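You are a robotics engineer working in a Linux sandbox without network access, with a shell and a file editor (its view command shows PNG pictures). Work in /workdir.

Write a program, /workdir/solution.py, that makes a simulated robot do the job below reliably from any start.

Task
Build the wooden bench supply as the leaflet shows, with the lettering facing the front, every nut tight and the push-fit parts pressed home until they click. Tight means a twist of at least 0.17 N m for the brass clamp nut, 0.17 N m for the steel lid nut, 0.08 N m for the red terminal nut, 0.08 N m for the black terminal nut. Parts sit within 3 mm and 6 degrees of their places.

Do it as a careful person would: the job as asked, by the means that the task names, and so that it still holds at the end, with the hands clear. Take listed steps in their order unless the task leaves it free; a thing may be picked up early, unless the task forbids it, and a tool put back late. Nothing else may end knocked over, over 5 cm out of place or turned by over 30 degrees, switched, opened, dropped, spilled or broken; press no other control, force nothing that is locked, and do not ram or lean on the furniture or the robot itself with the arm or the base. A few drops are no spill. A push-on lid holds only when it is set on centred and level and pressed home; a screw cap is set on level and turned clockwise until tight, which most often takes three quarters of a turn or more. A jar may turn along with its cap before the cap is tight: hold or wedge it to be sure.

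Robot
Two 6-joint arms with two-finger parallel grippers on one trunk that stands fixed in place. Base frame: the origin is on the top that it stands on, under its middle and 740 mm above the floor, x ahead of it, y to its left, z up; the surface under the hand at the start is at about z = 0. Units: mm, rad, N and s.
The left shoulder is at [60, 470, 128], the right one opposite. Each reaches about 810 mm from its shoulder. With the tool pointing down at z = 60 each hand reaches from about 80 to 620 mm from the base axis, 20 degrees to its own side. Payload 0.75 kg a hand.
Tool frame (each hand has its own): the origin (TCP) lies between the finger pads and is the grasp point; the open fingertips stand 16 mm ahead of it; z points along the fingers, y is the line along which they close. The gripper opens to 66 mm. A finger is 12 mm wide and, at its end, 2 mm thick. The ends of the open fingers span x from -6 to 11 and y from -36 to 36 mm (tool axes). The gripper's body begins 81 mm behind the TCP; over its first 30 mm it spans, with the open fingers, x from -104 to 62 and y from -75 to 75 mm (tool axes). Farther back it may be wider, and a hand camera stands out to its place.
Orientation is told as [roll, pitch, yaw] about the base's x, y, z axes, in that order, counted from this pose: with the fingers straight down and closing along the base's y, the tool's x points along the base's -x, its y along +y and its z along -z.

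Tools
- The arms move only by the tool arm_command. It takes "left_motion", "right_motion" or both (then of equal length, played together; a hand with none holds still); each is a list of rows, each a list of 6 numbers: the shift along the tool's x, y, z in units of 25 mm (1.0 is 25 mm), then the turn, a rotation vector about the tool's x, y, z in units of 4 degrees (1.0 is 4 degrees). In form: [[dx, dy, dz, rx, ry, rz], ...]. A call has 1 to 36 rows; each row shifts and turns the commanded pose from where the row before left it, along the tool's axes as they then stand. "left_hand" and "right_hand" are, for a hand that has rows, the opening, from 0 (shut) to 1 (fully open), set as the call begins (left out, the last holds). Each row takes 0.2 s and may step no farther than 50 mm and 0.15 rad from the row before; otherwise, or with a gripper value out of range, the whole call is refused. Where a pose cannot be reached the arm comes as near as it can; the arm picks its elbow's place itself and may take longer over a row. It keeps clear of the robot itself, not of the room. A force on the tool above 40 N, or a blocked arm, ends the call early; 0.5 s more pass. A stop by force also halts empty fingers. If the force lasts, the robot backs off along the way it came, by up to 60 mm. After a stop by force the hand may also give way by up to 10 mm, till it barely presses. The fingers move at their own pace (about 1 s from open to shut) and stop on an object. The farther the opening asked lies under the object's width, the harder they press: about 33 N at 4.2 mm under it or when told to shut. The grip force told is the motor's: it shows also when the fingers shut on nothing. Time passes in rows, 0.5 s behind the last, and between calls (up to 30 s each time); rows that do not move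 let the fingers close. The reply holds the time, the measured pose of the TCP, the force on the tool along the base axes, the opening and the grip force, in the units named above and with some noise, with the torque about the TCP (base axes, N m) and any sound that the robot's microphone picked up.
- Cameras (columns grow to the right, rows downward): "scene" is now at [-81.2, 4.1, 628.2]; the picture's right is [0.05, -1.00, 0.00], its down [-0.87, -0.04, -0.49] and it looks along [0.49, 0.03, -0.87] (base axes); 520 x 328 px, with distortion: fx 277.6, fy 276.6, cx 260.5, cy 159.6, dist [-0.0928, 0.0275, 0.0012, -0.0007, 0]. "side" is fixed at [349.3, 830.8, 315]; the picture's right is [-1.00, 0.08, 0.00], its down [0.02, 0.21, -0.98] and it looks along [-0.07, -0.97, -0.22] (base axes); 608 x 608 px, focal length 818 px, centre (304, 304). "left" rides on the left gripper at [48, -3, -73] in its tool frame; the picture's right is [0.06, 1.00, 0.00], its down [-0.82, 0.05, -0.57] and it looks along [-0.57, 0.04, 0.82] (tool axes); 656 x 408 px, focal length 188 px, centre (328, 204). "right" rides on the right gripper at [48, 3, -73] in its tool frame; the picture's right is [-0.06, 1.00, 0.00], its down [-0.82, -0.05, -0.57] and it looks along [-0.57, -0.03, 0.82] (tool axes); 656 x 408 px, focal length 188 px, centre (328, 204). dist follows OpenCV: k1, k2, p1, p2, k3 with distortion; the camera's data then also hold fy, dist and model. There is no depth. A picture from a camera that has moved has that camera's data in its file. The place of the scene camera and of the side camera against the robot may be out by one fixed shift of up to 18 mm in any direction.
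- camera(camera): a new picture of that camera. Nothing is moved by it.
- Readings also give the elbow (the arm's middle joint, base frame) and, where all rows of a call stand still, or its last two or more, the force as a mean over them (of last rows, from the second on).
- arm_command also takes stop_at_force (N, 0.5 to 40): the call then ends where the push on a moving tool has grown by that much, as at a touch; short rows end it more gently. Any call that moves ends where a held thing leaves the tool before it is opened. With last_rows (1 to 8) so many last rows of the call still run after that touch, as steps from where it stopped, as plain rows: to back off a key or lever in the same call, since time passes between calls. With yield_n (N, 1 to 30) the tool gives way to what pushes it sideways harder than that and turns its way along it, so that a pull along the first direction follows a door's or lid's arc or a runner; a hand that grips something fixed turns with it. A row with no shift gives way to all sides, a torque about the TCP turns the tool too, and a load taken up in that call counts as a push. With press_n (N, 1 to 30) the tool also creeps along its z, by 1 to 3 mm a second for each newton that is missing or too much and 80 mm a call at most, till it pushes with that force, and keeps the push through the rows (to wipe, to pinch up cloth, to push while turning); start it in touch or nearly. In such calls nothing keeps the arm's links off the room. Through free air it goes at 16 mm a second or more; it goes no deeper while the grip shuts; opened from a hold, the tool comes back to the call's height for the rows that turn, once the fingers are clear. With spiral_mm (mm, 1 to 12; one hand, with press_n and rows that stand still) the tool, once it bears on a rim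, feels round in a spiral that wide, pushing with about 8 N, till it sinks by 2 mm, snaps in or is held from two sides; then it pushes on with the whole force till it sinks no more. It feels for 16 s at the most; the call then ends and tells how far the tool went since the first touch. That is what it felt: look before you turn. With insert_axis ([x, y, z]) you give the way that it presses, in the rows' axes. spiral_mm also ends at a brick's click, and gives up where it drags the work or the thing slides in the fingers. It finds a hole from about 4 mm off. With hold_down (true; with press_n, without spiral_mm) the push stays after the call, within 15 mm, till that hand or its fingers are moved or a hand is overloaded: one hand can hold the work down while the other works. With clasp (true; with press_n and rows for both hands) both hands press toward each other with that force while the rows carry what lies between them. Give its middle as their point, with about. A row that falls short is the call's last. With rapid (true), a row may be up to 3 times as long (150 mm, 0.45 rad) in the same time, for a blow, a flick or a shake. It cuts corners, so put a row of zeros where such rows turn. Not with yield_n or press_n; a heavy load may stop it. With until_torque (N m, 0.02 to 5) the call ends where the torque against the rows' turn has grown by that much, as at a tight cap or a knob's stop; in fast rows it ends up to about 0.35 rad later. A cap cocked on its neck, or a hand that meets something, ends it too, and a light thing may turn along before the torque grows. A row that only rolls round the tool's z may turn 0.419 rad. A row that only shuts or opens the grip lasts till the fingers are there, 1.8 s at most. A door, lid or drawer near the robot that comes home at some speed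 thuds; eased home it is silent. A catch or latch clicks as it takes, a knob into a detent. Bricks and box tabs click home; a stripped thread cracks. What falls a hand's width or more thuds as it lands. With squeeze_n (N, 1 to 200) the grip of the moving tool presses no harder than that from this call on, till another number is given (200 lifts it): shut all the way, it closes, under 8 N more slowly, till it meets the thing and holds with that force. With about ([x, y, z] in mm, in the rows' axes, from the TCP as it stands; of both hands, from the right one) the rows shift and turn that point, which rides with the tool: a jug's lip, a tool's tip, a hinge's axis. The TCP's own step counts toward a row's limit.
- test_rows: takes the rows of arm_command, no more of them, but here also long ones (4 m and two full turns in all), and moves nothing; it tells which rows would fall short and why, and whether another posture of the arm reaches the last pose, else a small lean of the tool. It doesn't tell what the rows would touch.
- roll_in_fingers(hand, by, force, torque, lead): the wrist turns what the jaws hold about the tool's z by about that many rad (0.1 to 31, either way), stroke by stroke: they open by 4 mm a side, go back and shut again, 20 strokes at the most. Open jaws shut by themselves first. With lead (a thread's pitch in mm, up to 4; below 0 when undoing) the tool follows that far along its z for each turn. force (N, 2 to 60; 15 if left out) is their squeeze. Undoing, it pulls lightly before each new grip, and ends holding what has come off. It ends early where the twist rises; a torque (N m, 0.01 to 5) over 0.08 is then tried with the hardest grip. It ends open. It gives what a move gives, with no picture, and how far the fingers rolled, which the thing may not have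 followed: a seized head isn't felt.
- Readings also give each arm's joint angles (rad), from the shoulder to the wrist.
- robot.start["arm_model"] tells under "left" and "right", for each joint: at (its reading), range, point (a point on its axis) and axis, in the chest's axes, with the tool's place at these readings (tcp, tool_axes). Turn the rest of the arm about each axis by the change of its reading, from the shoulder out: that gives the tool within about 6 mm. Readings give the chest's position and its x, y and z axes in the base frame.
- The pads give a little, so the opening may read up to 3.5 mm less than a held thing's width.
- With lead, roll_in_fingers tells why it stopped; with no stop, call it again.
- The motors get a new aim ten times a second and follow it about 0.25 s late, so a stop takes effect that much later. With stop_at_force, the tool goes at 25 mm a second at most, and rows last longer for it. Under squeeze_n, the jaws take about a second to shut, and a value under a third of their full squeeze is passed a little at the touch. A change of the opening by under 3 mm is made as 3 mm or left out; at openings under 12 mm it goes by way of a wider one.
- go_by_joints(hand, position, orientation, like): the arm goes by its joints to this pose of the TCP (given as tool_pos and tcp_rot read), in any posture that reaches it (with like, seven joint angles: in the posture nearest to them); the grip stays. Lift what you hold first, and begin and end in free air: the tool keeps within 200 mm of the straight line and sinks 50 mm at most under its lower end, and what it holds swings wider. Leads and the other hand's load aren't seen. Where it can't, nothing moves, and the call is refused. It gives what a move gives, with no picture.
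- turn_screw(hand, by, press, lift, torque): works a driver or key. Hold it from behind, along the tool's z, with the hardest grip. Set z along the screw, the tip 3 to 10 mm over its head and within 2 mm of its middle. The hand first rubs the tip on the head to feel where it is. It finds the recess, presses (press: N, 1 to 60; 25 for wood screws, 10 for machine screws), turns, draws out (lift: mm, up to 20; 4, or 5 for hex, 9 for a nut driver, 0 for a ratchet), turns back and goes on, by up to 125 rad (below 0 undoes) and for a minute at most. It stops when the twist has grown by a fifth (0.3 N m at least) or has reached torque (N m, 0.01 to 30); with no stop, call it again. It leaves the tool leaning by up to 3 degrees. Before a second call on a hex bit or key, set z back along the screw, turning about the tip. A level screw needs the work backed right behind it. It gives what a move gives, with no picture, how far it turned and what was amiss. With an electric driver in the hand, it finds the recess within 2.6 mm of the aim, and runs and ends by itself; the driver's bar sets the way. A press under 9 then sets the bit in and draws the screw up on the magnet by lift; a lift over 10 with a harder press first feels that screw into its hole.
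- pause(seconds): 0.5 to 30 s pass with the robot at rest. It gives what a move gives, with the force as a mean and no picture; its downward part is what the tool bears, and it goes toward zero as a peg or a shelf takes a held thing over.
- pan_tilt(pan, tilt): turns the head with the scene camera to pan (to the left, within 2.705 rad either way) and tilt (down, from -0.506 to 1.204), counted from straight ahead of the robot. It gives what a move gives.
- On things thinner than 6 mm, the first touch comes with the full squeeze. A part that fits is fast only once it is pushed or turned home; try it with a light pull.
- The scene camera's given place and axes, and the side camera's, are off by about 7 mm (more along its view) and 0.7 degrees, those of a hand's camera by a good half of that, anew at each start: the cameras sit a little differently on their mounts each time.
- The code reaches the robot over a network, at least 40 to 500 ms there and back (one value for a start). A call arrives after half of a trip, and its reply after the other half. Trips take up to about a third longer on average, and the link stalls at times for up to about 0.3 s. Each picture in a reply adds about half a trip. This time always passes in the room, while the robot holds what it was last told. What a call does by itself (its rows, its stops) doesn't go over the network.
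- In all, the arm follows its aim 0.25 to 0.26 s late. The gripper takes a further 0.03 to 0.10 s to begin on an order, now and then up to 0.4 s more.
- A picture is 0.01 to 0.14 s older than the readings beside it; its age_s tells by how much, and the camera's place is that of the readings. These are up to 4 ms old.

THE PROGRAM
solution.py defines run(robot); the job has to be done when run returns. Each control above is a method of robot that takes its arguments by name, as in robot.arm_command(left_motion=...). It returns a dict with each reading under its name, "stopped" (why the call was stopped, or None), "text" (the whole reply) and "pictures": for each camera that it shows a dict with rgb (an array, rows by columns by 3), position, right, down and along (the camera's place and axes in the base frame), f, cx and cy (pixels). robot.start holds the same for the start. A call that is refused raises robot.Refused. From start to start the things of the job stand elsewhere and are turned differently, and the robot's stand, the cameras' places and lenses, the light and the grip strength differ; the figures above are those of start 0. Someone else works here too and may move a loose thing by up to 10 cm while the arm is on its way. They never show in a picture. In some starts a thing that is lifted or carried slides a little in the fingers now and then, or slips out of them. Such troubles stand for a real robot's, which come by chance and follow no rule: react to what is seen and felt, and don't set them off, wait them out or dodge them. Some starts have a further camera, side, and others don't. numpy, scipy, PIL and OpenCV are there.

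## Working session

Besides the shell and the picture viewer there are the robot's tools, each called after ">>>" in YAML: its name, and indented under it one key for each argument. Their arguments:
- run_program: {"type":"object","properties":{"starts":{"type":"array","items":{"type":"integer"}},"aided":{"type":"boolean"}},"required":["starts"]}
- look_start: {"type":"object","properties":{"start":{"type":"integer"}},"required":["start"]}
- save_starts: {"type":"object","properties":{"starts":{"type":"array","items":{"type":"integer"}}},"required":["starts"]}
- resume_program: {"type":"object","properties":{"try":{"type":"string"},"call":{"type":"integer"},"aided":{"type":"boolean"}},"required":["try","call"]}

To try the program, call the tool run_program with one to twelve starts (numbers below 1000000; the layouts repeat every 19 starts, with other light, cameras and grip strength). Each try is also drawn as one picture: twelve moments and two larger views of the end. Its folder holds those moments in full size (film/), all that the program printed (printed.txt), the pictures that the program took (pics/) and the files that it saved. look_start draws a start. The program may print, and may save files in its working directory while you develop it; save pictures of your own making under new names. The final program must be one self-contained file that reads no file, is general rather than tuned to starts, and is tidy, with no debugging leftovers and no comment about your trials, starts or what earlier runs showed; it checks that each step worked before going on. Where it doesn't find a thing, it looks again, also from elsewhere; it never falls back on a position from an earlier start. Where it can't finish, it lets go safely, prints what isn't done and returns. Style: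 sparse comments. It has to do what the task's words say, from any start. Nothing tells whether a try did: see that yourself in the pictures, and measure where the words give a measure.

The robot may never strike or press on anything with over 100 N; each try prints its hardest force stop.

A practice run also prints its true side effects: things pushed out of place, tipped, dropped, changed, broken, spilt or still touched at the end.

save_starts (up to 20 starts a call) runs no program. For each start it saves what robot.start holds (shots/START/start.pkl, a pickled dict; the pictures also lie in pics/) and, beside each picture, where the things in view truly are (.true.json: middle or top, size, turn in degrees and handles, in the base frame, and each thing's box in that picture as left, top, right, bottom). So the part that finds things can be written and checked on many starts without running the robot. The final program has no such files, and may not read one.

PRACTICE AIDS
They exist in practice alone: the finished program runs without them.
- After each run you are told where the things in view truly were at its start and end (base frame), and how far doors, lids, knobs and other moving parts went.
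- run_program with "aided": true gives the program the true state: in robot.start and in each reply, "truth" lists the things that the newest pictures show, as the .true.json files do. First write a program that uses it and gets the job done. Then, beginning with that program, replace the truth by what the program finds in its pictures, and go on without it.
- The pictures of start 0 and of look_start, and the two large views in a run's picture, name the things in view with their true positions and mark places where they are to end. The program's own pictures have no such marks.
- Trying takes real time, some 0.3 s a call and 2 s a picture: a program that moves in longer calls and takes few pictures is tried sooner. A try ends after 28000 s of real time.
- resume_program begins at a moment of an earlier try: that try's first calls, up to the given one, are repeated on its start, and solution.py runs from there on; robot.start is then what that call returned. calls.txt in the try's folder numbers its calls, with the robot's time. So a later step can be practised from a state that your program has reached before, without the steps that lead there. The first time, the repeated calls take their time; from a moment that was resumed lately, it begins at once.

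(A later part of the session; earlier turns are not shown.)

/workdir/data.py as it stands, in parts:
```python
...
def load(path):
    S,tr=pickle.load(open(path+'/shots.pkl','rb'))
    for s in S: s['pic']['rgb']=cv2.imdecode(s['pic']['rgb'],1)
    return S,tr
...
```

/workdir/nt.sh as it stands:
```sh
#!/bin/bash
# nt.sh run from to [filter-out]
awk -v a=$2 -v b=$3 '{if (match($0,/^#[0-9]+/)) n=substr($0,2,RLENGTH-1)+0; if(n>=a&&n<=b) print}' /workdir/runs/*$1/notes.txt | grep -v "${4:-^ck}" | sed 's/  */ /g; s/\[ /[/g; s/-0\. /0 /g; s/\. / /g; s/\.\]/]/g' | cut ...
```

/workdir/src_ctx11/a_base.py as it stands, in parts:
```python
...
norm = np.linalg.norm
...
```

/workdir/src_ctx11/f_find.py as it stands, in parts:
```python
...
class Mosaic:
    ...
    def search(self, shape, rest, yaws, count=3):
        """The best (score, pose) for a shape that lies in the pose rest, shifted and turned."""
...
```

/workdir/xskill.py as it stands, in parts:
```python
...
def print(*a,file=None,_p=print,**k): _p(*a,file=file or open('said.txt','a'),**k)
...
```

```bash
cd /workdir; ./nt.sh 040_start130 255 290 | cut -c1-130; echo; ./nt.sh 040_start131 450 470 | cut -c1-130; echo; ./nt.sh 040_start129 575 600 | cut -c1-130
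```

```text
#260 roll 2.38 lag 0.005 tw 0.10 [-0.7 -0.7 1.2] [-3 7 5] 22.0 
#261 roll 2.79 lag 0.011 tw 0.11 [-0.6 -0.2 1 ] [-4 6 4] 22.0 
#264 track case 0.53 n767 [0 0.6 -0.1 0.1 0 0 ]
#264 nut at 1.7 [[48.0, 64.0]]
#270 roll -1.95 lag 0.010 tw 0.13 [1.9 0.2 1.3] [1 -3 12] 22.0 
#271 roll -0.95 lag 0.003 tw 0.15 [1.8 -1.5 1 ] [-9 16 8] 22.0 
#272 roll 0.04 lag 0.009 tw 0.10 [0.3 -1.8 0.3] [0 0 13] 22.0 
#273 roll 1.03 lag 0.007 tw 0.18 [-0.7 -0.7 0.2] [0 1 11] 22.0 
#274 roll 2.03 lag 0.003 tw 0.04 [-8 0.6 -0.7] [1 4 4] 19.4 
 ! case moved [90 -15 136] by call 276
#289 find_case done
#289 TROUBLE the case was not seen where it had been

#452 roll -2.69 lag 0.005 tw 0.13 [-1 0.7 1.4] [0 1 9] 22.0 
#453 roll -1.71 lag 0.015 tw 0.11 [0.1 0.7 1 ] [-2 3 12] 22.0 
#454 roll -0.72 lag 0.011 tw 0.10 [0.5 -0.9 1.1] [-6 10 10] 22.0 
#455 roll 0.28 lag 0.007 tw 0.13 [-0.7 -1.6 0.5] [0 3 13] 22.0 
#456 roll 1.26 lag 0.012 tw 0.18 [-1.7 -1.3 0.1] [1 2 9] 22.0 
#458 roll 1.42 lag 0.011 tw 0.30 [-1.7 -0.9 0.1] [1 -1 1] 22.0 
#459 roll 1.56 lag 0.016 tw 0.31 [-1.9 -0.8 0.1] [1 -2 1] 22.0 
#460 roll 1.71 lag 0.015 tw 0.35 [-2.6 -1.2 0 ] [-2 2 0] 22.0 
 ! case moved [-2 0 0] by call 461
#461 roll 1.86 lag 0.011 tw 0.21 [-4.1 -1.8 0.1] [-1 3 0] 21.8 
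#462 roll 2.01 lag 0.010 tw 0.20 [-6.8 -1.8 0.2] [0 1 -0] 19.7 
 ! case moved [-2 1 -1] by call 463
#463 roll 2.15 lag 0.023 tw 0.45 [-7.1 -1.5 0.4] [2 -2 -0] 18.8 
 ! case moved [102 16 144] by call 466

#581 find done
#586 measure back panel True 0.55 [-0.7 1.4 0.5 0.2 0.5 -0.1]
 ! case moved [-2 2 1] by call 593
#594 hold 0.50 [0 -0.1 0 0.6 0 -0.7] 2.0
#594 fetch back panel left True lean 4 [-1.7 -0.1 -1.1 0.6 -0.5 -0.7]
 ! case moved [117 14 178] by call 595
 ! case moved [-3 7 1] by call 596
#597 hold 0.13 [0 0.1 0 -0.7 0 0.5] 2.6
 ! case moved [-125 281 -99] by call 598
```

```bash
cd /workdir; cat > rc.py <<'E'
import pickle,sys,glob,numpy as np
np.set_printoptions(precision=2,suppress=True,linewidth=200)
def recs(run):
    f=open(glob.glob(f'/workdir/runs/*{run}/rec.pkl')[0],'rb')
    while True:
        try: yield pickle.load(f)
        except Exception: return
if __name__=='__main__':
  for n,k,a,r in recs(sys.argv[1]):
    if int(sys.argv[2])<=n<=int(sys.argv[3]):
        h='left' if 'left_motion' in a else 'right'
        print(n,h[0],{x.replace(h+'_',''):(len(y) if x.endswith('motion') else round(y,2)) for x,y in a.items()},np.round(r[h+'_tool_pos']),'q6 %.2f'%r[h+'_joint angles'][-1],'gap',r[h+'_finger_gap'],r[h+'_grip_force'],np.round(r[h+'_ft_force']),r[h+'_wrist_torque'][2],(r['stopped'] or '')[:50])
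E
python3 rc.py 040_start130 268 280; python3 rc.py 040_start131 462 468; ls runs/040_start130/pics | sed -n 60,100p | tr '\n' ' '
```

```text
268 l {'motion': 2} [337. -26.  71.] q6 2.79 gap 31.2 0.1 [-1.  2. -2.] 0.07 
269 l {'motion': 7, 'hand': 0.0} [336. -27.  71.] q6 2.79 gap 22.0 25.9 [-4.  7.  7.] 0.1 
270 l {'motion': 7, 'until_torque': 0.12} [334. -27.  70.] q6 1.95 gap 22.0 25.6 [ 1. -3. 12.] 0.14 
271 l {'motion': 17, 'until_torque': 0.07} [334. -25.  70.] q6 0.95 gap 22.0 25.7 [-9. 16.  8.] 0.15 
272 l {'motion': 17, 'until_torque': 0.07} [335. -23.  70.] q6 -0.04 gap 22.0 26.1 [-0. -0. 13.] 0.12 
273 l {'motion': 17, 'until_torque': 0.07} [336. -24.  69.] q6 -1.03 gap 22.0 25.9 [-0.  1. 11.] 0.2 
274 l {'motion': 17, 'until_torque': 0.07} [344. -25.  69.] q6 -2.03 gap 19.4 25.8 [1. 4. 4.] 0.05 
275 l {'motion': 2} [345. -25.  69.] q6 -2.04 gap 19.0 26.1 [ 3. -3.  0.] -0.11 
276 l {'motion': 15, 'hand': np.float64(0.47)} [338. -29.  71.] q6 2.78 gap 31.2 0.1 [-4.  6. -1.] -0.13 
278 l {'motion': 28} [336. 423. 201.] q6 -0.19 gap 31.2 0.0 [ 4. -2.  1.] 0.06 
279 r {'motion': 1, 'hand': 1.0} [ 328. -421.  204.] q6 -0.14 gap 65.7 0.0 [ 1. -1.  1.] 0.01 
280 r {'motion': 19} [234.  62. 157.] q6 1.29 gap 65.7 0.1 [ -3. -11.  -3.] 0.06 
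462 l {'motion': 4} [368.  29.  70.] q6 -2.01 gap 19.7 32.8 [-0.  1. -0.] 0.2 
463 l {'motion': 4} [368.  29.  70.] q6 -2.15 gap 18.8 33.4 [ 2. -2. -0.] 0.45 
464 l {'motion': 2} [368.  29.  70.] q6 -2.15 gap 18.8 33.0 [ 4. -4.  5.] 0.09 
465 l {'motion': 1, 'hand': 0.47} [369.  28.  70.] q6 -2.15 gap 31.0 0.0 [ 2. -4.  0.] 0.0 
466 l {'motion': 15, 'hand': np.float64(0.47)} [364.  26.  70.] q6 2.77 gap 30.7 0.0 [-2.  2.  0.] -0.53 
468 l {'motion': 1, 'hand': 1.0} [366.  27.  70.] q6 2.79 gap 65.5 0.0 [ 0. -1.  0.] -0.07 
065_right.png 068_right.json 068_right.png 073_left.json 073_left.png 075_left.json 075_left.png 077_left.json 077_left.png 080_left.json 080_left.png 082_left.json 082_left.png 084_left.json 084_left.png 087_left.json 087_left.png 089_left.json 089_left.png 092_left.json 092_left.png 094_left.json 094_left.png 099_right.json 099_right.png 1002_left.json 1002_left.png 1004_left.json 1004_left.png 1012_left.json 1012_left.png 1014_left.json 1014_left.png 1018_right.json 1018_right.png 1020_right.json 1020_right.png 1022_right.json 1022_right.png 1024_right.json 1024_right.png 
```

```bash
cd /workdir; ls runs/040_start130/pics | grep -E "^2(6|7)[0-9].*png"; ls runs/040_start131/pics | grep -E "^4[4-7][0-9].*png"; python3 - <<'E'
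import cv2,glob,numpy as np
F=['runs/040_start130/pics/264_left.png','runs/040_start130/pics/277_left.png','runs/040_start131/pics/467_left.png','runs/040_start131/pics/469_left.png']
I=[cv2.imread(f) for f in F];I=[i if i is not None else np.zeros((408,656,3),np.uint8) for i in I]
cv2.imwrite('v/a.png',np.vstack([np.hstack(I[:2]),np.hstack(I[2:])]))
E
```

```text
264_left.png
274_left.png
447_left.png
456_left.png
466_left.png
475_left.png[ WARN:0@0.018] global loadsave.cpp:275 findDecoder imread_('runs/040_start130/pics/277_left.png'): can't open/read file: check file path/integrity
[ WARN:0@0.018] global loadsave.cpp:275 findDecoder imread_('runs/040_start131/pics/467_left.png'): can't open/read file: check file path/integrity
[ WARN:0@0.018] global loadsave.cpp:275 findDecoder imread_('runs/040_start131/pics/469_left.png'): can't open/read file: check file path/integrity
```

View /workdir/v/a.png

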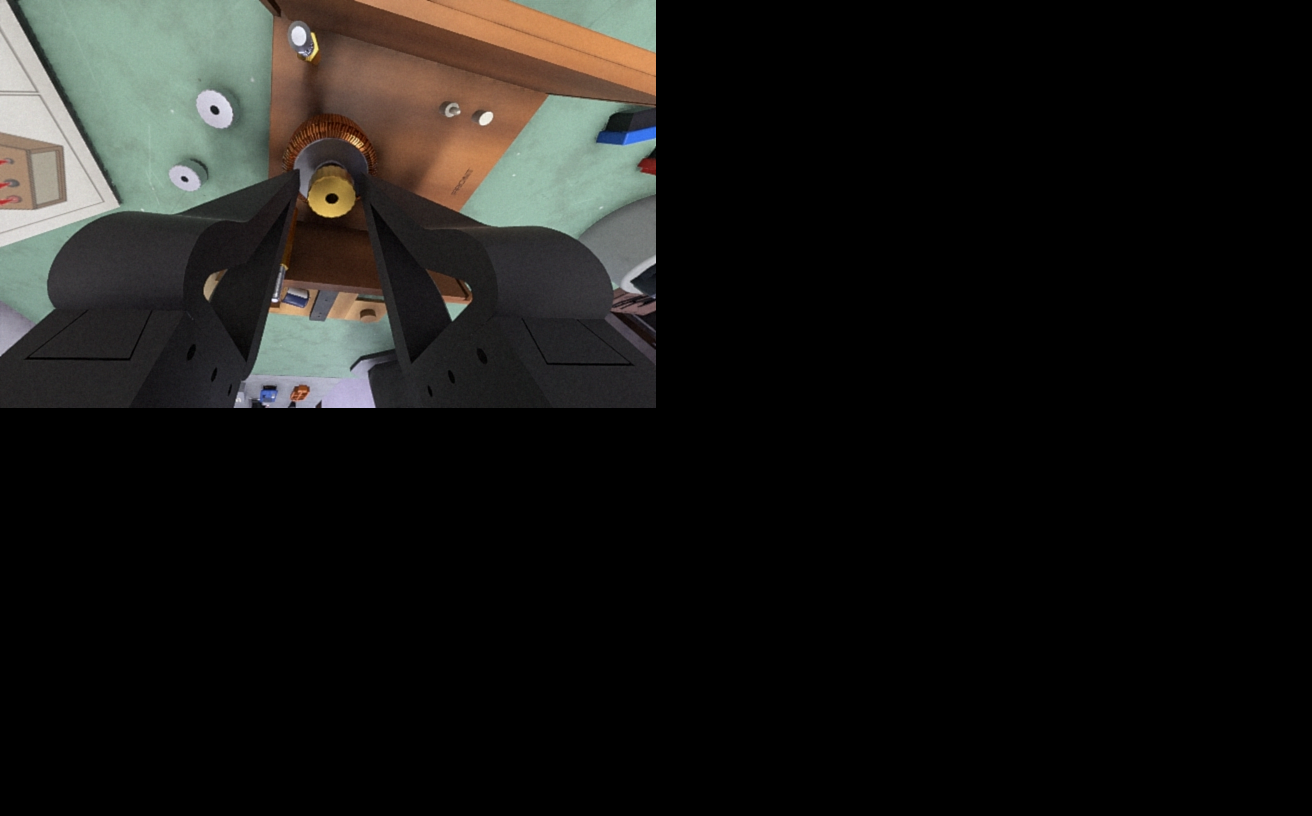

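```bash
cd /workdir; python3 - <<'E'
import cv2,glob,numpy as np
F=['runs/040_start130/pics/274_left.png','runs/040_start131/pics/466_left.png']
I=[cv2.imread(f) for f in F]
cv2.imwrite('v/a.png',np.hstack(I))
E
sed -n 272,280p runs/040_start130/calls.txt | cut -c1-200; grep -A22 "^#276 " runs/040_start130/log.txt | cut -c1-200 | grep -v "^right\|^chest\|^head"
```

```text
272 483.2 s arm_command
273 487.2 s arm_command
274 493.6 s arm_command
275 494.8 s arm_command
276 498.6 s arm_command
277 498.7 s camera
278 506.6 s arm_command
279 507.4 s arm_command
280 511.9 s arm_command
#276 arm_command {'left_motion': 15, 'left_hand': np.float64(0.47412462121212134)}
time_s: 498.6
left_tool_pos: [337.7, -29.4, 70.8]
left_tcp_rot: [-0.08, 0.031, 1.686]
left_ft_force: [-4.1, 5.6, -1.4]
left_wrist_torque: [-0.02, 0.11, -0.13]
left_finger_gap: 31.2
left_grip_force: 0.1
left_joint angles: [1.086, 0.822, 0.0, 0.812, -0.065, 1.449, 2.779]
left_elbow: [181.0, 240.2, 289.1]
left joints allow a turn about the tool's z of: [5.76, -0.175]
#278 arm_command {'left_motion': 28}
```

View /workdir/v/a.png

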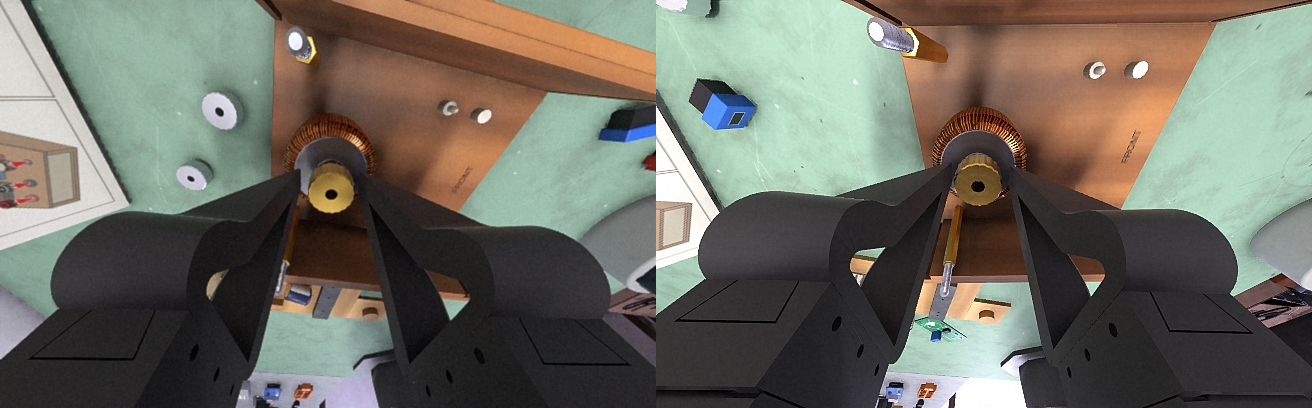

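```bash
cd /workdir; cat > pic.py <<'E'
import glob,sys,cv2,numpy as np,re
def pics(run):
    d=glob.glob(f'/workdir/runs/*{run}')[0]
    C=[int(l.split()[0]) for l in open(d+'/calls.txt') if l.strip().endswith('camera')]
    P=sorted((int(re.search(r'/(\d+)_',f[len(d):]).group(1)),f) for f in glob.glob(d+'/pics/*.png'));P=[f for n,f in P if n>0]
    return dict(zip(C,P)),len(C),len(P)
if __name__=='__main__':
    I=[]
    for a in sys.argv[1:]:
        run,n=a.split(':');M,c,p=pics(run);k=min(M,key=lambda k:abs(k-int(n)));print(run,k,M[k][-16:],c,p);I.append(cv2.resize(cv2.imread(M[k]),(656,408)))
    I+=[0*I[0]]*(len(I)%2);cv2.imwrite('v/a.png',np.vstack([np.hstack(I[k:k+2]) for k in range(0,len(I),2)]))
E
python3 pic.py 040_start130:277 040_start131:467; head -5 runs/040_start130/calls.txt; ls runs/040_start130/pics | head -12 | tr '\n' ' '
```

```text
040_start130 277 ics/316_left.png 274 274
040_start131 467 ics/514_left.png 275 275
1 2.6 s arm_command
2 2.7 s camera
3 5.6 s arm_command
4 5.7 s camera
5 6.9 s pan_tilt
000_left.json 000_left.png 000_right.json 000_right.png 000_scene.json 000_scene.png 000_side.json 000_side.png 002_left.json 002_left.png 005_right.json 005_right.png 
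```

View /workdir/v/a.png

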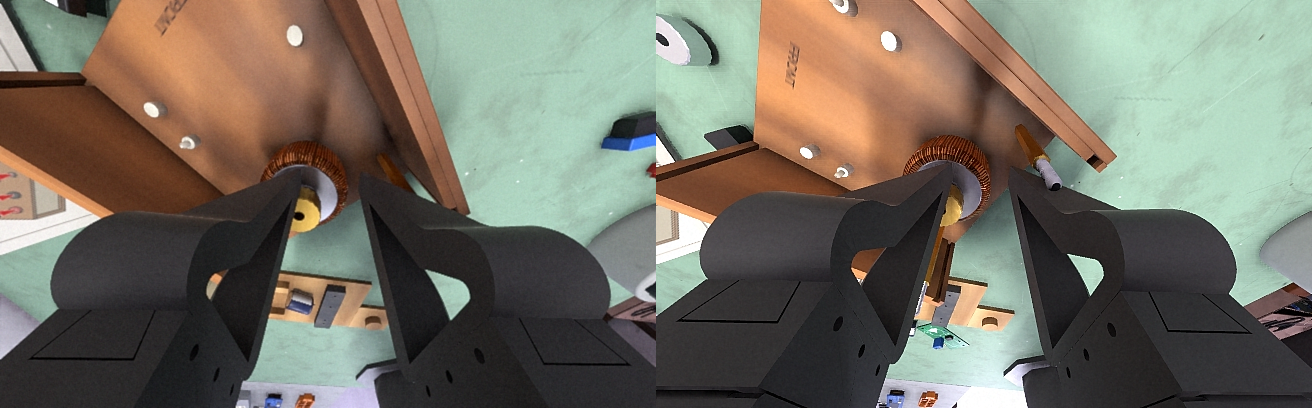

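```bash
cd /workdir; cat > tq6.py <<'E'
import re,glob,sys,numpy as np
for d in sorted(glob.glob('runs/%s*'%sys.argv[1])):
    L=open(d+'/notes.txt').read().split('\n');out=[];cur=[];h=None;tr=None;last=None
    for l in L:
        m=re.search(r'nut at (\S+) (.*)',l)
        if m: cur.append('|h%s'%m.group(1));last=None;continue
        m=re.search(r'roll (\S+) lag \S+ tw (\S+) \[(.*?)\] \[(.*?)\] (\S+)(.*)',l)
        if m:
            r,tw=float(m.group(1)),float(m.group(2));p=np.array(m.group(3).split(),float);g=float(m.group(5))
            if last and abs(r-last[0])<.2 or tw>.17 or 'torque' in m.group(6): cur.append('%d%s%s'%(round(tw*100),'' if not last or np.linalg.norm(p[:2]-last[1][:2])<.8 else '~%.0f'%np.linalg.norm(p[:2]-last[1][:2]),'' if not last or last[2]-g<.4 else 'G')+('L' if not last or abs(r-last[0])>.3 else ''))
            last=(r,p,g);continue
        m=re.search(r'case moved \[(.*?)\]',l)
        if m and cur and abs(float(m.group(1).split()[2]))>2.5: cur.append('C%d'%float(m.group(1).split()[2]))
        if 'TROUBLE' in l and cur: cur.append('T!')
        if l.startswith('== '):
            if 'nut' in l:
                s=' '.join(cur);s=re.sub(r'(\|h\S+ )+(\|h\S+ )',r'\2',s);print(d[-3:],l.split()[2][:3],s[-int(sys.argv[2]):])
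            cur=[]
    if cur: print(d[-3:],'...',' '.join(cur)[-int(sys.argv[2]):])
E
python3 tq6.py 040 170; for r in runs/040*; do python3 - $r <<'E'
import sys
from rc import *
print(sys.argv[1][-3:],[round(np.percentile([r[h+'_grip_force'] for n,k,a,r in recs(sys.argv[1][5:]) if r[h+'_grip_force']>10] or [0],50)) for h in('left','right')],end='; ')
E
done
```

```text
123 bra |h0.8 25L 25 31 19 9 24G 34~1 |h0.2 25L 15 17G 40 |h0.3 30L C-3 7~1 24~2G 14~1G 54
123 ... 4~1G |h-0.2 -18 24~1 12~2 11~2G 19~2 -8~1G 30~2G -41G |h-0.6 C3 T! -9G 35~1 26~1 7~2G 19~1 15~2G -3~3G -47G C145 T! T! T! C-13 C-14 T! T! T! T! T! T! T! T! T! T! T! T! T!
124 bra |h0.5 24L 33 5~1 24~1G 38 |h1.1 28~1 39 |h0.6 20L 5G 29 C-8 37 C-8 42
124 lid |h0.6 21L 23 29 33 30~1 14~2 19~2G |h0.2 20~1 31 33 37~1 28 |h0.2 35L 33 17~2 9G 35 30
124 lid |h1.4 -18GL 34 40 |h1.0 32~1 36~2 12~1 24~2G 23~1G T! 35 33 29~1 13~2G 24~1G |h1.0 21L 17 19G 36 30~1 14~2
124 red |h1.0 -23L 23 18 23 30 |h0.3 42L |h0.4 40L
125 bra |h1.8 21~1L 30 36 |h0.7 18L 4G 38 |h0.8 7G 36
125 lid |h0.6 -20L 23 33 33 28~1 11~2 18~2G |h0.1 22L 11 9G -21~1 35 |h0.4 24L 20 6 32~1 32~2 9
125 ... 27L 31 29 17 5G 34 27 |h1.5 25L 33~1 13~1 16~2G 15~2G T! 21~7L 0G 32 32~1 17~2 17~1G |h1.5 30~1 33~1 9~2G 26~1 22~2G -3~4G C-3 |h0.8 -22 29 10~2 11~2G -4~7GL C-3 |h3.2 T!
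126 bra  |h0.5 35L 12~2G 25~2G -3~2G 9~3G -29 |h0.7 -8~3G |h0.2 -8L 32~1 14~1G 24~1G 27~2G 3~2G 18~2G C-3 T! -28G 43~1 |h0.6 34L C-7 37~1 37~1 C-3 28~1 13~2G 25~2 |h0.4 30 C-4 38
128 bra |h1.0 -31GL 37~1 |h0.7 24L 19G 23G 45 |h0.3 C-3 30L 13~1 22~1G -2~2G -5~2G -42~1G |h-0.1 -20L 36 |h0.5 31L 39 |h0.5 41~1
128 lid ~8GL C22 |h-0.0 -25L 6~2G 16~2G 29~1 T! -15G 30~1 6~2 16~2G 17~1 -10~2G -6~2G -45G C-12 T! -18~9L 21 12 24 36 |h0.7 25L 18 9G 35~1 31~1 12~2 |h1.0 27L 19 15G 32 31~1 14~2
128 lid |h0.2 -16~1L 29 35 38 |h0.2 23L 36~1 |h0.3 24L 30 8~1 11~2G -21~3G |h0.1 -28 34~1 27~1 10~2G 27~2 24~1 44~2 |h0.1 40 |h0.1 39
128 red |h1.4 22~1L 34 |h0.4 42 |h0.0 27L
128 bla |h-0.0 20L 21 34 |h-0.7 25L |h-0.3 21L 19 18 30
129 bra |h2.0 -18~1L 33 37 20 12G 43 |h1.3 25L 14G 34G 45 |h1.5 35L 23~1 12G 39
130 ... |h7.4 |h6.3 |h5.5 |h4.4 |h3.8 |h2.4 |h1.7 18~1L C136 T! T! T! T! T! T! T! T! T! T! T! T! T! T! T! T! T! T! T! T! T!
131 bra |h1.4 18~1L 30 31 35~1 21~2 20~3G 45G C144 T! 22~6L 10~1G 27 32 29~1 16~3G |h1.6 33 38~1
132 ... |h6.0 |h5.0 |h4.3 |h3.3 |h2.2 |h1.4 -13L 32 36~2 12~2 16~2G 26~1 0~2G -32G C48 T! C-3 C-11 T! C6 T! T! T! T! T! T! C-75 T! T! C28 C5 C-4 C-22 C-8 C-4 T! C-4 T!
136 bra |h1.5 -14GL 33 40 |h0.5 24G C-6 30~1 C-4 31 C-5 24~1 C-4 33~1 |h0.5 C-3 40L
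136 lid |h0.1 -9L 32 36 |h0.2 27L 22~1 8 29~1 39~1 |h0.4 44L
136 red |h1.0 27~1L 22 |h0.5 33L |h0.3 31L
136 bla |h1.3 6 6 |h0.6 -19~1L 35 |h-0.0 31L |h0.0 25L
138 bra |h1.6 23L 28 41 |h0.9 26L 18G 26G C-3 25 C-5 27 C-6 41~1 |h0.8 28L C-3 39
138 lid |h1.4 -15~1L 31 31~1 20~2G 20~1G 18~1G T! -34~6L 4~1G 30~1 43 |h1.2 24L 39~1 |h1.0 38
138 lid |h2.1 -19L 32 38 |h2.0 26L 32~2 5~1G 25~1G T! 31~5L 41~1 |h1.1 35~1 37 28~1 17~2G 29~2G
138 red |h0.9 32~1L |h0.2 -9L 37 |h0.0 38L |h0.4 38L
138 bla |h0.4 22~1L 24~1 |h-0.3 40L |h0.0 37L
139 bra |h0.5 28L 27 25~1 16~1G 35 38 15~1 |h0.0 28G C-7 38 C-8 31 C-6 39 |h-0.1 22L 42~1
139 lid |h1.7 -3~1GL 29 31 37 31~1 20~2 27~2G |h1.5 31L 32~1 6~2G 24~2G T! 19~6L 7G 30 38 |h1.5 36 31~2 18~2 25~2G 23~2G
139 lid |h2.0 -13L 32 39 |h1.4 25L 38 |h2.3 18L 36 11~1 12~2G T! 23~3L 36 37 31 28~1 23
139 red |h0.8 -21L 38 |h0.6 37L |h0.2 39L
139 bla |h0.9 27L 25 |h0.0 37L |h-0.0 40L
123 [33, 33]; 124 [33, 33]; 125 [33, 33]; 126 [27, 0]; 128 [33, 33]; 129 [33, 33]; 130 [26, 26]; 131 [33, 33]; 132 [26, 0]; 136 [33, 33]; 138 [33, 33]; 139 [33, 33]; 
```

```bash
cd /workdir; for s in 124 125 126 129 132 136; do echo "== $s"; grep -v "^#[0-9]* [a-z ]*  true\|snap true" runs/040_start$s/sum.txt | sed 's/TROUBLE//; s/the //g' | awk '{k=$0; sub(/^#[0-9]+ /,"",k); if(k!=p) printf "%s; ",$0; else printf "x "; p=k}' | cut -c1-900; echo; done; for s in 123 128 138 139; do echo "== $s"; grep "TROUBLE" runs/040_start$s/sum.txt | sed 's/TROUBLE//; s/the //g' | awk '{k=$0; sub(/^#[0-9]+ /,"",k); if(k!=p) printf "%s; ",$0; else printf "x "; p=k}' | cut -c1-500; echo; done
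```

```text
== 124
#429 board  case was not seen where it had been; #1023 lid nut  lid nut slipped out of fingers; #1365 red nut   515s stroke9; #1591 black nut  black nut would not go in; 

== 125
#137 transformer  transformer stood beside its place; x #373 board  no grip was found for board; #573 capacitor  no grip was found for capacitor; #892 back panel  left arm cannot reach [259. -21. 115.]; #903 back panel  left arm cannot reach [256. -17. 133.]; #979 back panel  back panel was not found; x x x x #1272 front panel  front panel was not found; x x x x x x #2035 lid nut  lid nut slipped out of fingers; x 

== 126
#267 disc  disc slipped out of fingers; #299 disc  no grip was found for disc; x x x x x #574 brass nut  brass nut slipped out of fingers; #727 heat sink  heat sink was not found; x #840 heat sink  no grip was found for heat sink; x x x x #902 capacitor  no grip was found for capacitor; x x x x x x 

== 129
#567 back panel  back panel is not on its seat; #609 back panel  case was not seen where it had been; #655 back panel  no grip was found for back panel; x x #800 back panel  case was not seen where it had been; x #869 front panel  case was not seen where it had been; x x x x x 

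== 132
#232 disc  no grip was found for disc; x x x x x x #432 brass nut  case was not seen where it had been; #455 brass nut  left arm was stopped on its way; #470 brass nut  brass nut slipped out of fingers; #527 brass nut  brass nut was not found; #585 brass nut  no grip was found for brass nut; x #639 board  case was not seen where it had been; x x x #748 board  left arm was stopped on its way; x 

== 136
#967 lid nut  lid nut slipped out of fingers; x x x x x x #1581 red nut   514s stroke9; #1739 black nut   622s fetch2 put_down1 stroke9; 

== 123
#836 lid nut  lid nut slipped out of fingers; x x #992 lid nut  case was not seen where it had been; x #1026 lid nut  right arm was stopped on its way; #1057 lid nut  case was not seen where it had been; x x x x x #1236 outlet  outlet did not get down to table; #1279 outlet  case was not seen where it had been; x x x x x 

== 128
#179 disc  disc slipped out of fingers; #929 lid nut  lid nut slipped out of fingers; #972 lid nut  case was not seen where it had been; #1301 voltmeter  voltmeter stood beside its place; 

== 138
#140 transformer  transformer is not on its seat; #255 brass nut  brass nut slipped out of fingers; #867 lid nut  lid nut slipped out of fingers; x 

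== 139
#695 front panel  front panel is not on its seat; #771 front panel  front panel did not go home; #1009 lid nut  lid nut slipped out of fingers; x 
```

```bash
cd /workdir; ./nt.sh 040_start124 1378 1560 "track\|hold \|case moved\|^ck" | cut -c1-100 | head -50
```

```text
#1378 fetch black nut right True lean 1 [-0.2 -0.1 -1.4 0 0.5 0 ]
#1382 presented [1.1 0.4 19.5 0.2 0.3 0.7] 
#1386 close_in(3) [-0.5 -0.4 8.5 -0.5 0.4 -0.1]
#1387 dip 4.3 2 [-0.1 -0.1 5.9] [-1 0 7] 
#1388 dip 0.5 2.5 2.5 [-0.1 0 5.9] [-3 -5 5] 
#1389 dip 2.0 5 0 [0 -0.1 5.9] [-4 -6 11] 
 seen [-1 -1.1 6.8 -0.3 0 -0.7] 
#1391 dip -5.0 [-1.3 -0.9 6.8] [3 7 -2] 
#1394 close_in(3) [-0.2 -0.2 7.1 -0.3 -0.1 -0.2]
#1395 dip 2.9 2 [-0.1 -0.2 7 ] [0 -3 5] 
#1396 dip 0.5 2.5 2.5 [-0.1 -0.6 6.9] [2 4 10] 
#1397 dip 2.0 5 0 [0.1 -0.6 6.9] [-1 -4 9] 
#1398 dip 2.0 6 2 [-0.1 -0.3 6.8] [0 -3 11] 
 seen [-0.7 -0.7 7.2 -0.1 -0.1 -0.5] 
#1400 dip -5.0 [-0.7 -0.6 7.3] [4 8 -2] 
#1403 close_in(3) [-1.4 -0.6 8.8 -0.2 0.5 0.2]
#1404 dip 4.6 2 [-0.8 -0.8 7.2] [-2 -6 6] 
#1405 dip 0.5 2.5 2.5 [-0.8 -0.7 7.1] [-1 2 10] 
#1406 dip 2.0 5 0 [-0.8 -0.7 7 ] [0 0 14] 
 seen [-1.2 -0.9 6.9 0.3 0.3 -0.3] 
#1408 dip -5.0 [-1.3 -0.5 7 ] [2 4 -2] 
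#1410 close_in(2) [-0.8 -1.1 8.4 -0.4 0.1 -0.1]
#1411 dip 4.2 2 [-0.8 -1.2 7.1] [-1 -4 6] 
#1412 dip 0.5 2.5 2.5 [-1.1 -0.8 7 ] [0 -3 7] 
#1413 dip 2.0 5 0 [-1.1 -0.9 6.9] [0 1 14] 
 seen [-1.2 -1 6.9 -0.1 0.3 -0.2] 
#1415 dip -5.0 [-0.9 -0.5 8.9] [2 4 -3] 
#1423 close_in(8) [-0.3 -0.8 8.2 -1 -0.5 -0.2]
#1424 dip 4.0 2 [-0.2 -0.8 7 ] [0 -7 3] 
#1425 dip 0.5 2.5 2.5 [-0.3 -0.9 7 ] [5 0 7] 
#1426 dip 2.0 5 0 [-0.4 -0.9 7 ] [1 -7 6] 
#1427 dip 2.0 6 2 [-0.2 -1.1 6.9] [3 -3 9] 
 seen [-0.8 -1.2 6.9 -1.3 -1.6 0 ] 
#1429 dip -5.0 [-0.5 -1.1 9.5] [8 7 -0] 
#1439 close_in(10) [1.6 0.8 6.6 -0.3 -0.4 0 ]
#1440 dip 2.4 2 [1.6 0.7 6.7] [-2 -5 4] 
#1441 dip 0.5 2.5 2.5 [1.7 0.7 6.6] [-1 0 6] 
#1442 dip 2.0 5 0 [1.7 0.7 6.5] [-1 -2 11] 
 seen [-1.1 -0.8 6.8 -0.2 -0.4 -1 ] 
#1444 dip -5.0 [-1.2 -0.7 6.8] [4 9 -3] 
#1449 close_in(5) [1.5 1.4 7.7 -0.3 0.1 -0.1]
#1450 dip 3.5 2 [1.8 1.2 7.2] [-2 -4 0] 
#1451 dip 0.5 2.5 2.5 [2.7 1.7 7 ] [-3 -6 -2] 
#1452 dip 2.0 5 0 [2.7 1.7 7 ] [-2 -3 6] 
 seen [-1.2 -1.2 6.8 0 0.5 -1.8] 
#1454 dip -5.0 [-1.6 -1.5 7.1] [3 8 -8] 
#1462 close_in(8) [-0.6 1.4 9.2 -0.5 0.9 0.1]
#1463 dip 5.0 2 [0.7 0.6 7.1] [-3 -2 -0] 
#1464 dip 0.5 2.5 2.5 [0.6 0.8 6.9] [-4 -5 -0] 
#1465 dip 2.0 5 0 [0.6 0.8 6.9] [-5 -6 4] 
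```

```bash
cd /workdir; ./nt.sh 040_start125 815 905 "^ck\|track\| dip " | cut -c1-120 | head -60; cat runs/040_start125/sum.txt | head -12 | cut -c1-110
```

```text
#818 hold 0.16 [0 0 -0.2 0 -0.1 0 ] 20.1
 seen [1.1 1 -0.4 0.3 0.5 0.1] true 1 0 1 yaw -1 tilt 2
#821 ! heard: snap
== #824 capacitor snap true 0 1 -0 yaw -1 tilt 0 988s fetch2 put_down1 find1 probe18
#829 measure back panel True 0.52 [1.9 -0.2 0.5 0.2 -0.5 -0.5]
#840 hold 0.57 [0 -0.3 0 -0.2 0 0.2] 1.9
#840 fetch back panel left True lean 1 [0.1 -0.3 -0.2 -0.2 -0.3 0.2]
#842 hold 0.42 [0 0 0 0.1 0 0 ] 1.9
#844 hold 0.36 [0 0.1 0 -0.1 0 0 ] 1.9
#847 hold 0.56 [0.6 1 -1.3 -1.2 -0.2 -0.3] 1.9
#847 presented [0.2 3 72.6 1.5 0.4 0.8] true 0 1 73 yaw 1 tilt 1 h61
#856 close_in(8) [1.5 -1.1 62.9 -0.4 -0.9 0 ]
#860 hold 0.52 [0 -0.2 0 0.1 0 0.3] 1.9
#861 hold 0.59 [-0.8 0.6 -0.7 -0.7 -1.7 -0.1] 1.9
 seen [2.4 1.6 57.5 0.3 -1.9 -0.2] true 2 -0 58 yaw 0 tilt 2 h65
#863 hold 0.48 [0 -0.5 0 0.6 0 0.2] 1.9
#864 hold 0.55 [-1 0.6 -0.7 -0.9 -1.3 0 ] 1.9
 seen [3.1 1.4 56.2 0.3 -2.8 -0.6] true 2 -0 56 yaw -1 tilt 3 h67
 ! case moved [-4 1 3] by call 866
#872 close_in(7) [0.6 1.1 63 0.1 0 0 ]
#875 hold 0.51 [0 0.3 0 0.1 0 -1 ] 1.9
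#876 hold 0.57 [-8.3 0.2 1.3 -0.5 -4 0.3] 1.9
 seen [9.9 6.2 53.1 0.6 -5.9 0.5] true 7 4 53 yaw -1 tilt 7 h75
#883 close_in(6) [-1.1 0.5 62 -0.7 -0.3 -0.1]
#887 hold 0.44 [0 -0.2 0 0.6 0 0.3] 1.9
#888 hold 0.61 [-0.9 0.4 -1 -0.4 -2.6 0.1] 1.9
 seen [3.1 0.2 56.5 -0.9 -2.2 -0.7] true 2 -2 57 yaw -2 tilt 4 h66
#890 hold 0.51 [0 0.1 0 0.2 0 -0.3] 1.9
#891 hold 0.59 [-3.9 0.3 -4.9 -0.6 -10.9 0.2] 1.9
 seen [5.8 -0.2 47.1 -0.2 -11.3 -0.5] true -0 -2 47 yaw -2 tilt 12 h86
#892 TROUBLE the left arm cannot reach [259 -21 115]
 ! case moved [2 1 3] by call 894
 ! case moved [-4 8 -1] by call 899
#900 hold 0.58 [0 0 0 0.1 0 0 ] 1.9
#903 hold 0.65 [4.3 0.4 -1.2 -0.1 -1.6 -0.4] 1.9
#903 presented [22.1 -4.1 93.7 -1.8 -17.9 -3.9] true 13 -6 93 yaw -4 tilt 18 h99
#903 TROUBLE the left arm cannot reach [256 -17 133]
#137 transformer TROUBLE the transformer stood beside its place
#164 transformer TROUBLE the transformer stood beside its place
#227 transformer  true 1 0 -0 yaw - tilt 0 277s fetch2 probe3 put_down1
#266 disc  true 0 1 -0 yaw - tilt 0 80s
#373 brass nut  true 1 1 -0 yaw - tilt 0 343s stroke9
#373 board TROUBLE no grip was found for the board
#497 board  true -0 0 -1 yaw -1 tilt 0 306s find1 probe4 press2
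#549 heat sink snap true -0 -0 -0 yaw -1 tilt 0 100s
#573 capacitor TROUBLE no grip was found for the capacitor
#824 capacitor snap true 0 1 -0 yaw -1 tilt 0 988s fetch2 put_down1 find1 probe18
#892 back panel TROUBLE the left arm cannot reach [259. -21. 115.]
#903 back panel TROUBLE the left arm cannot reach [256. -17. 133.]
```

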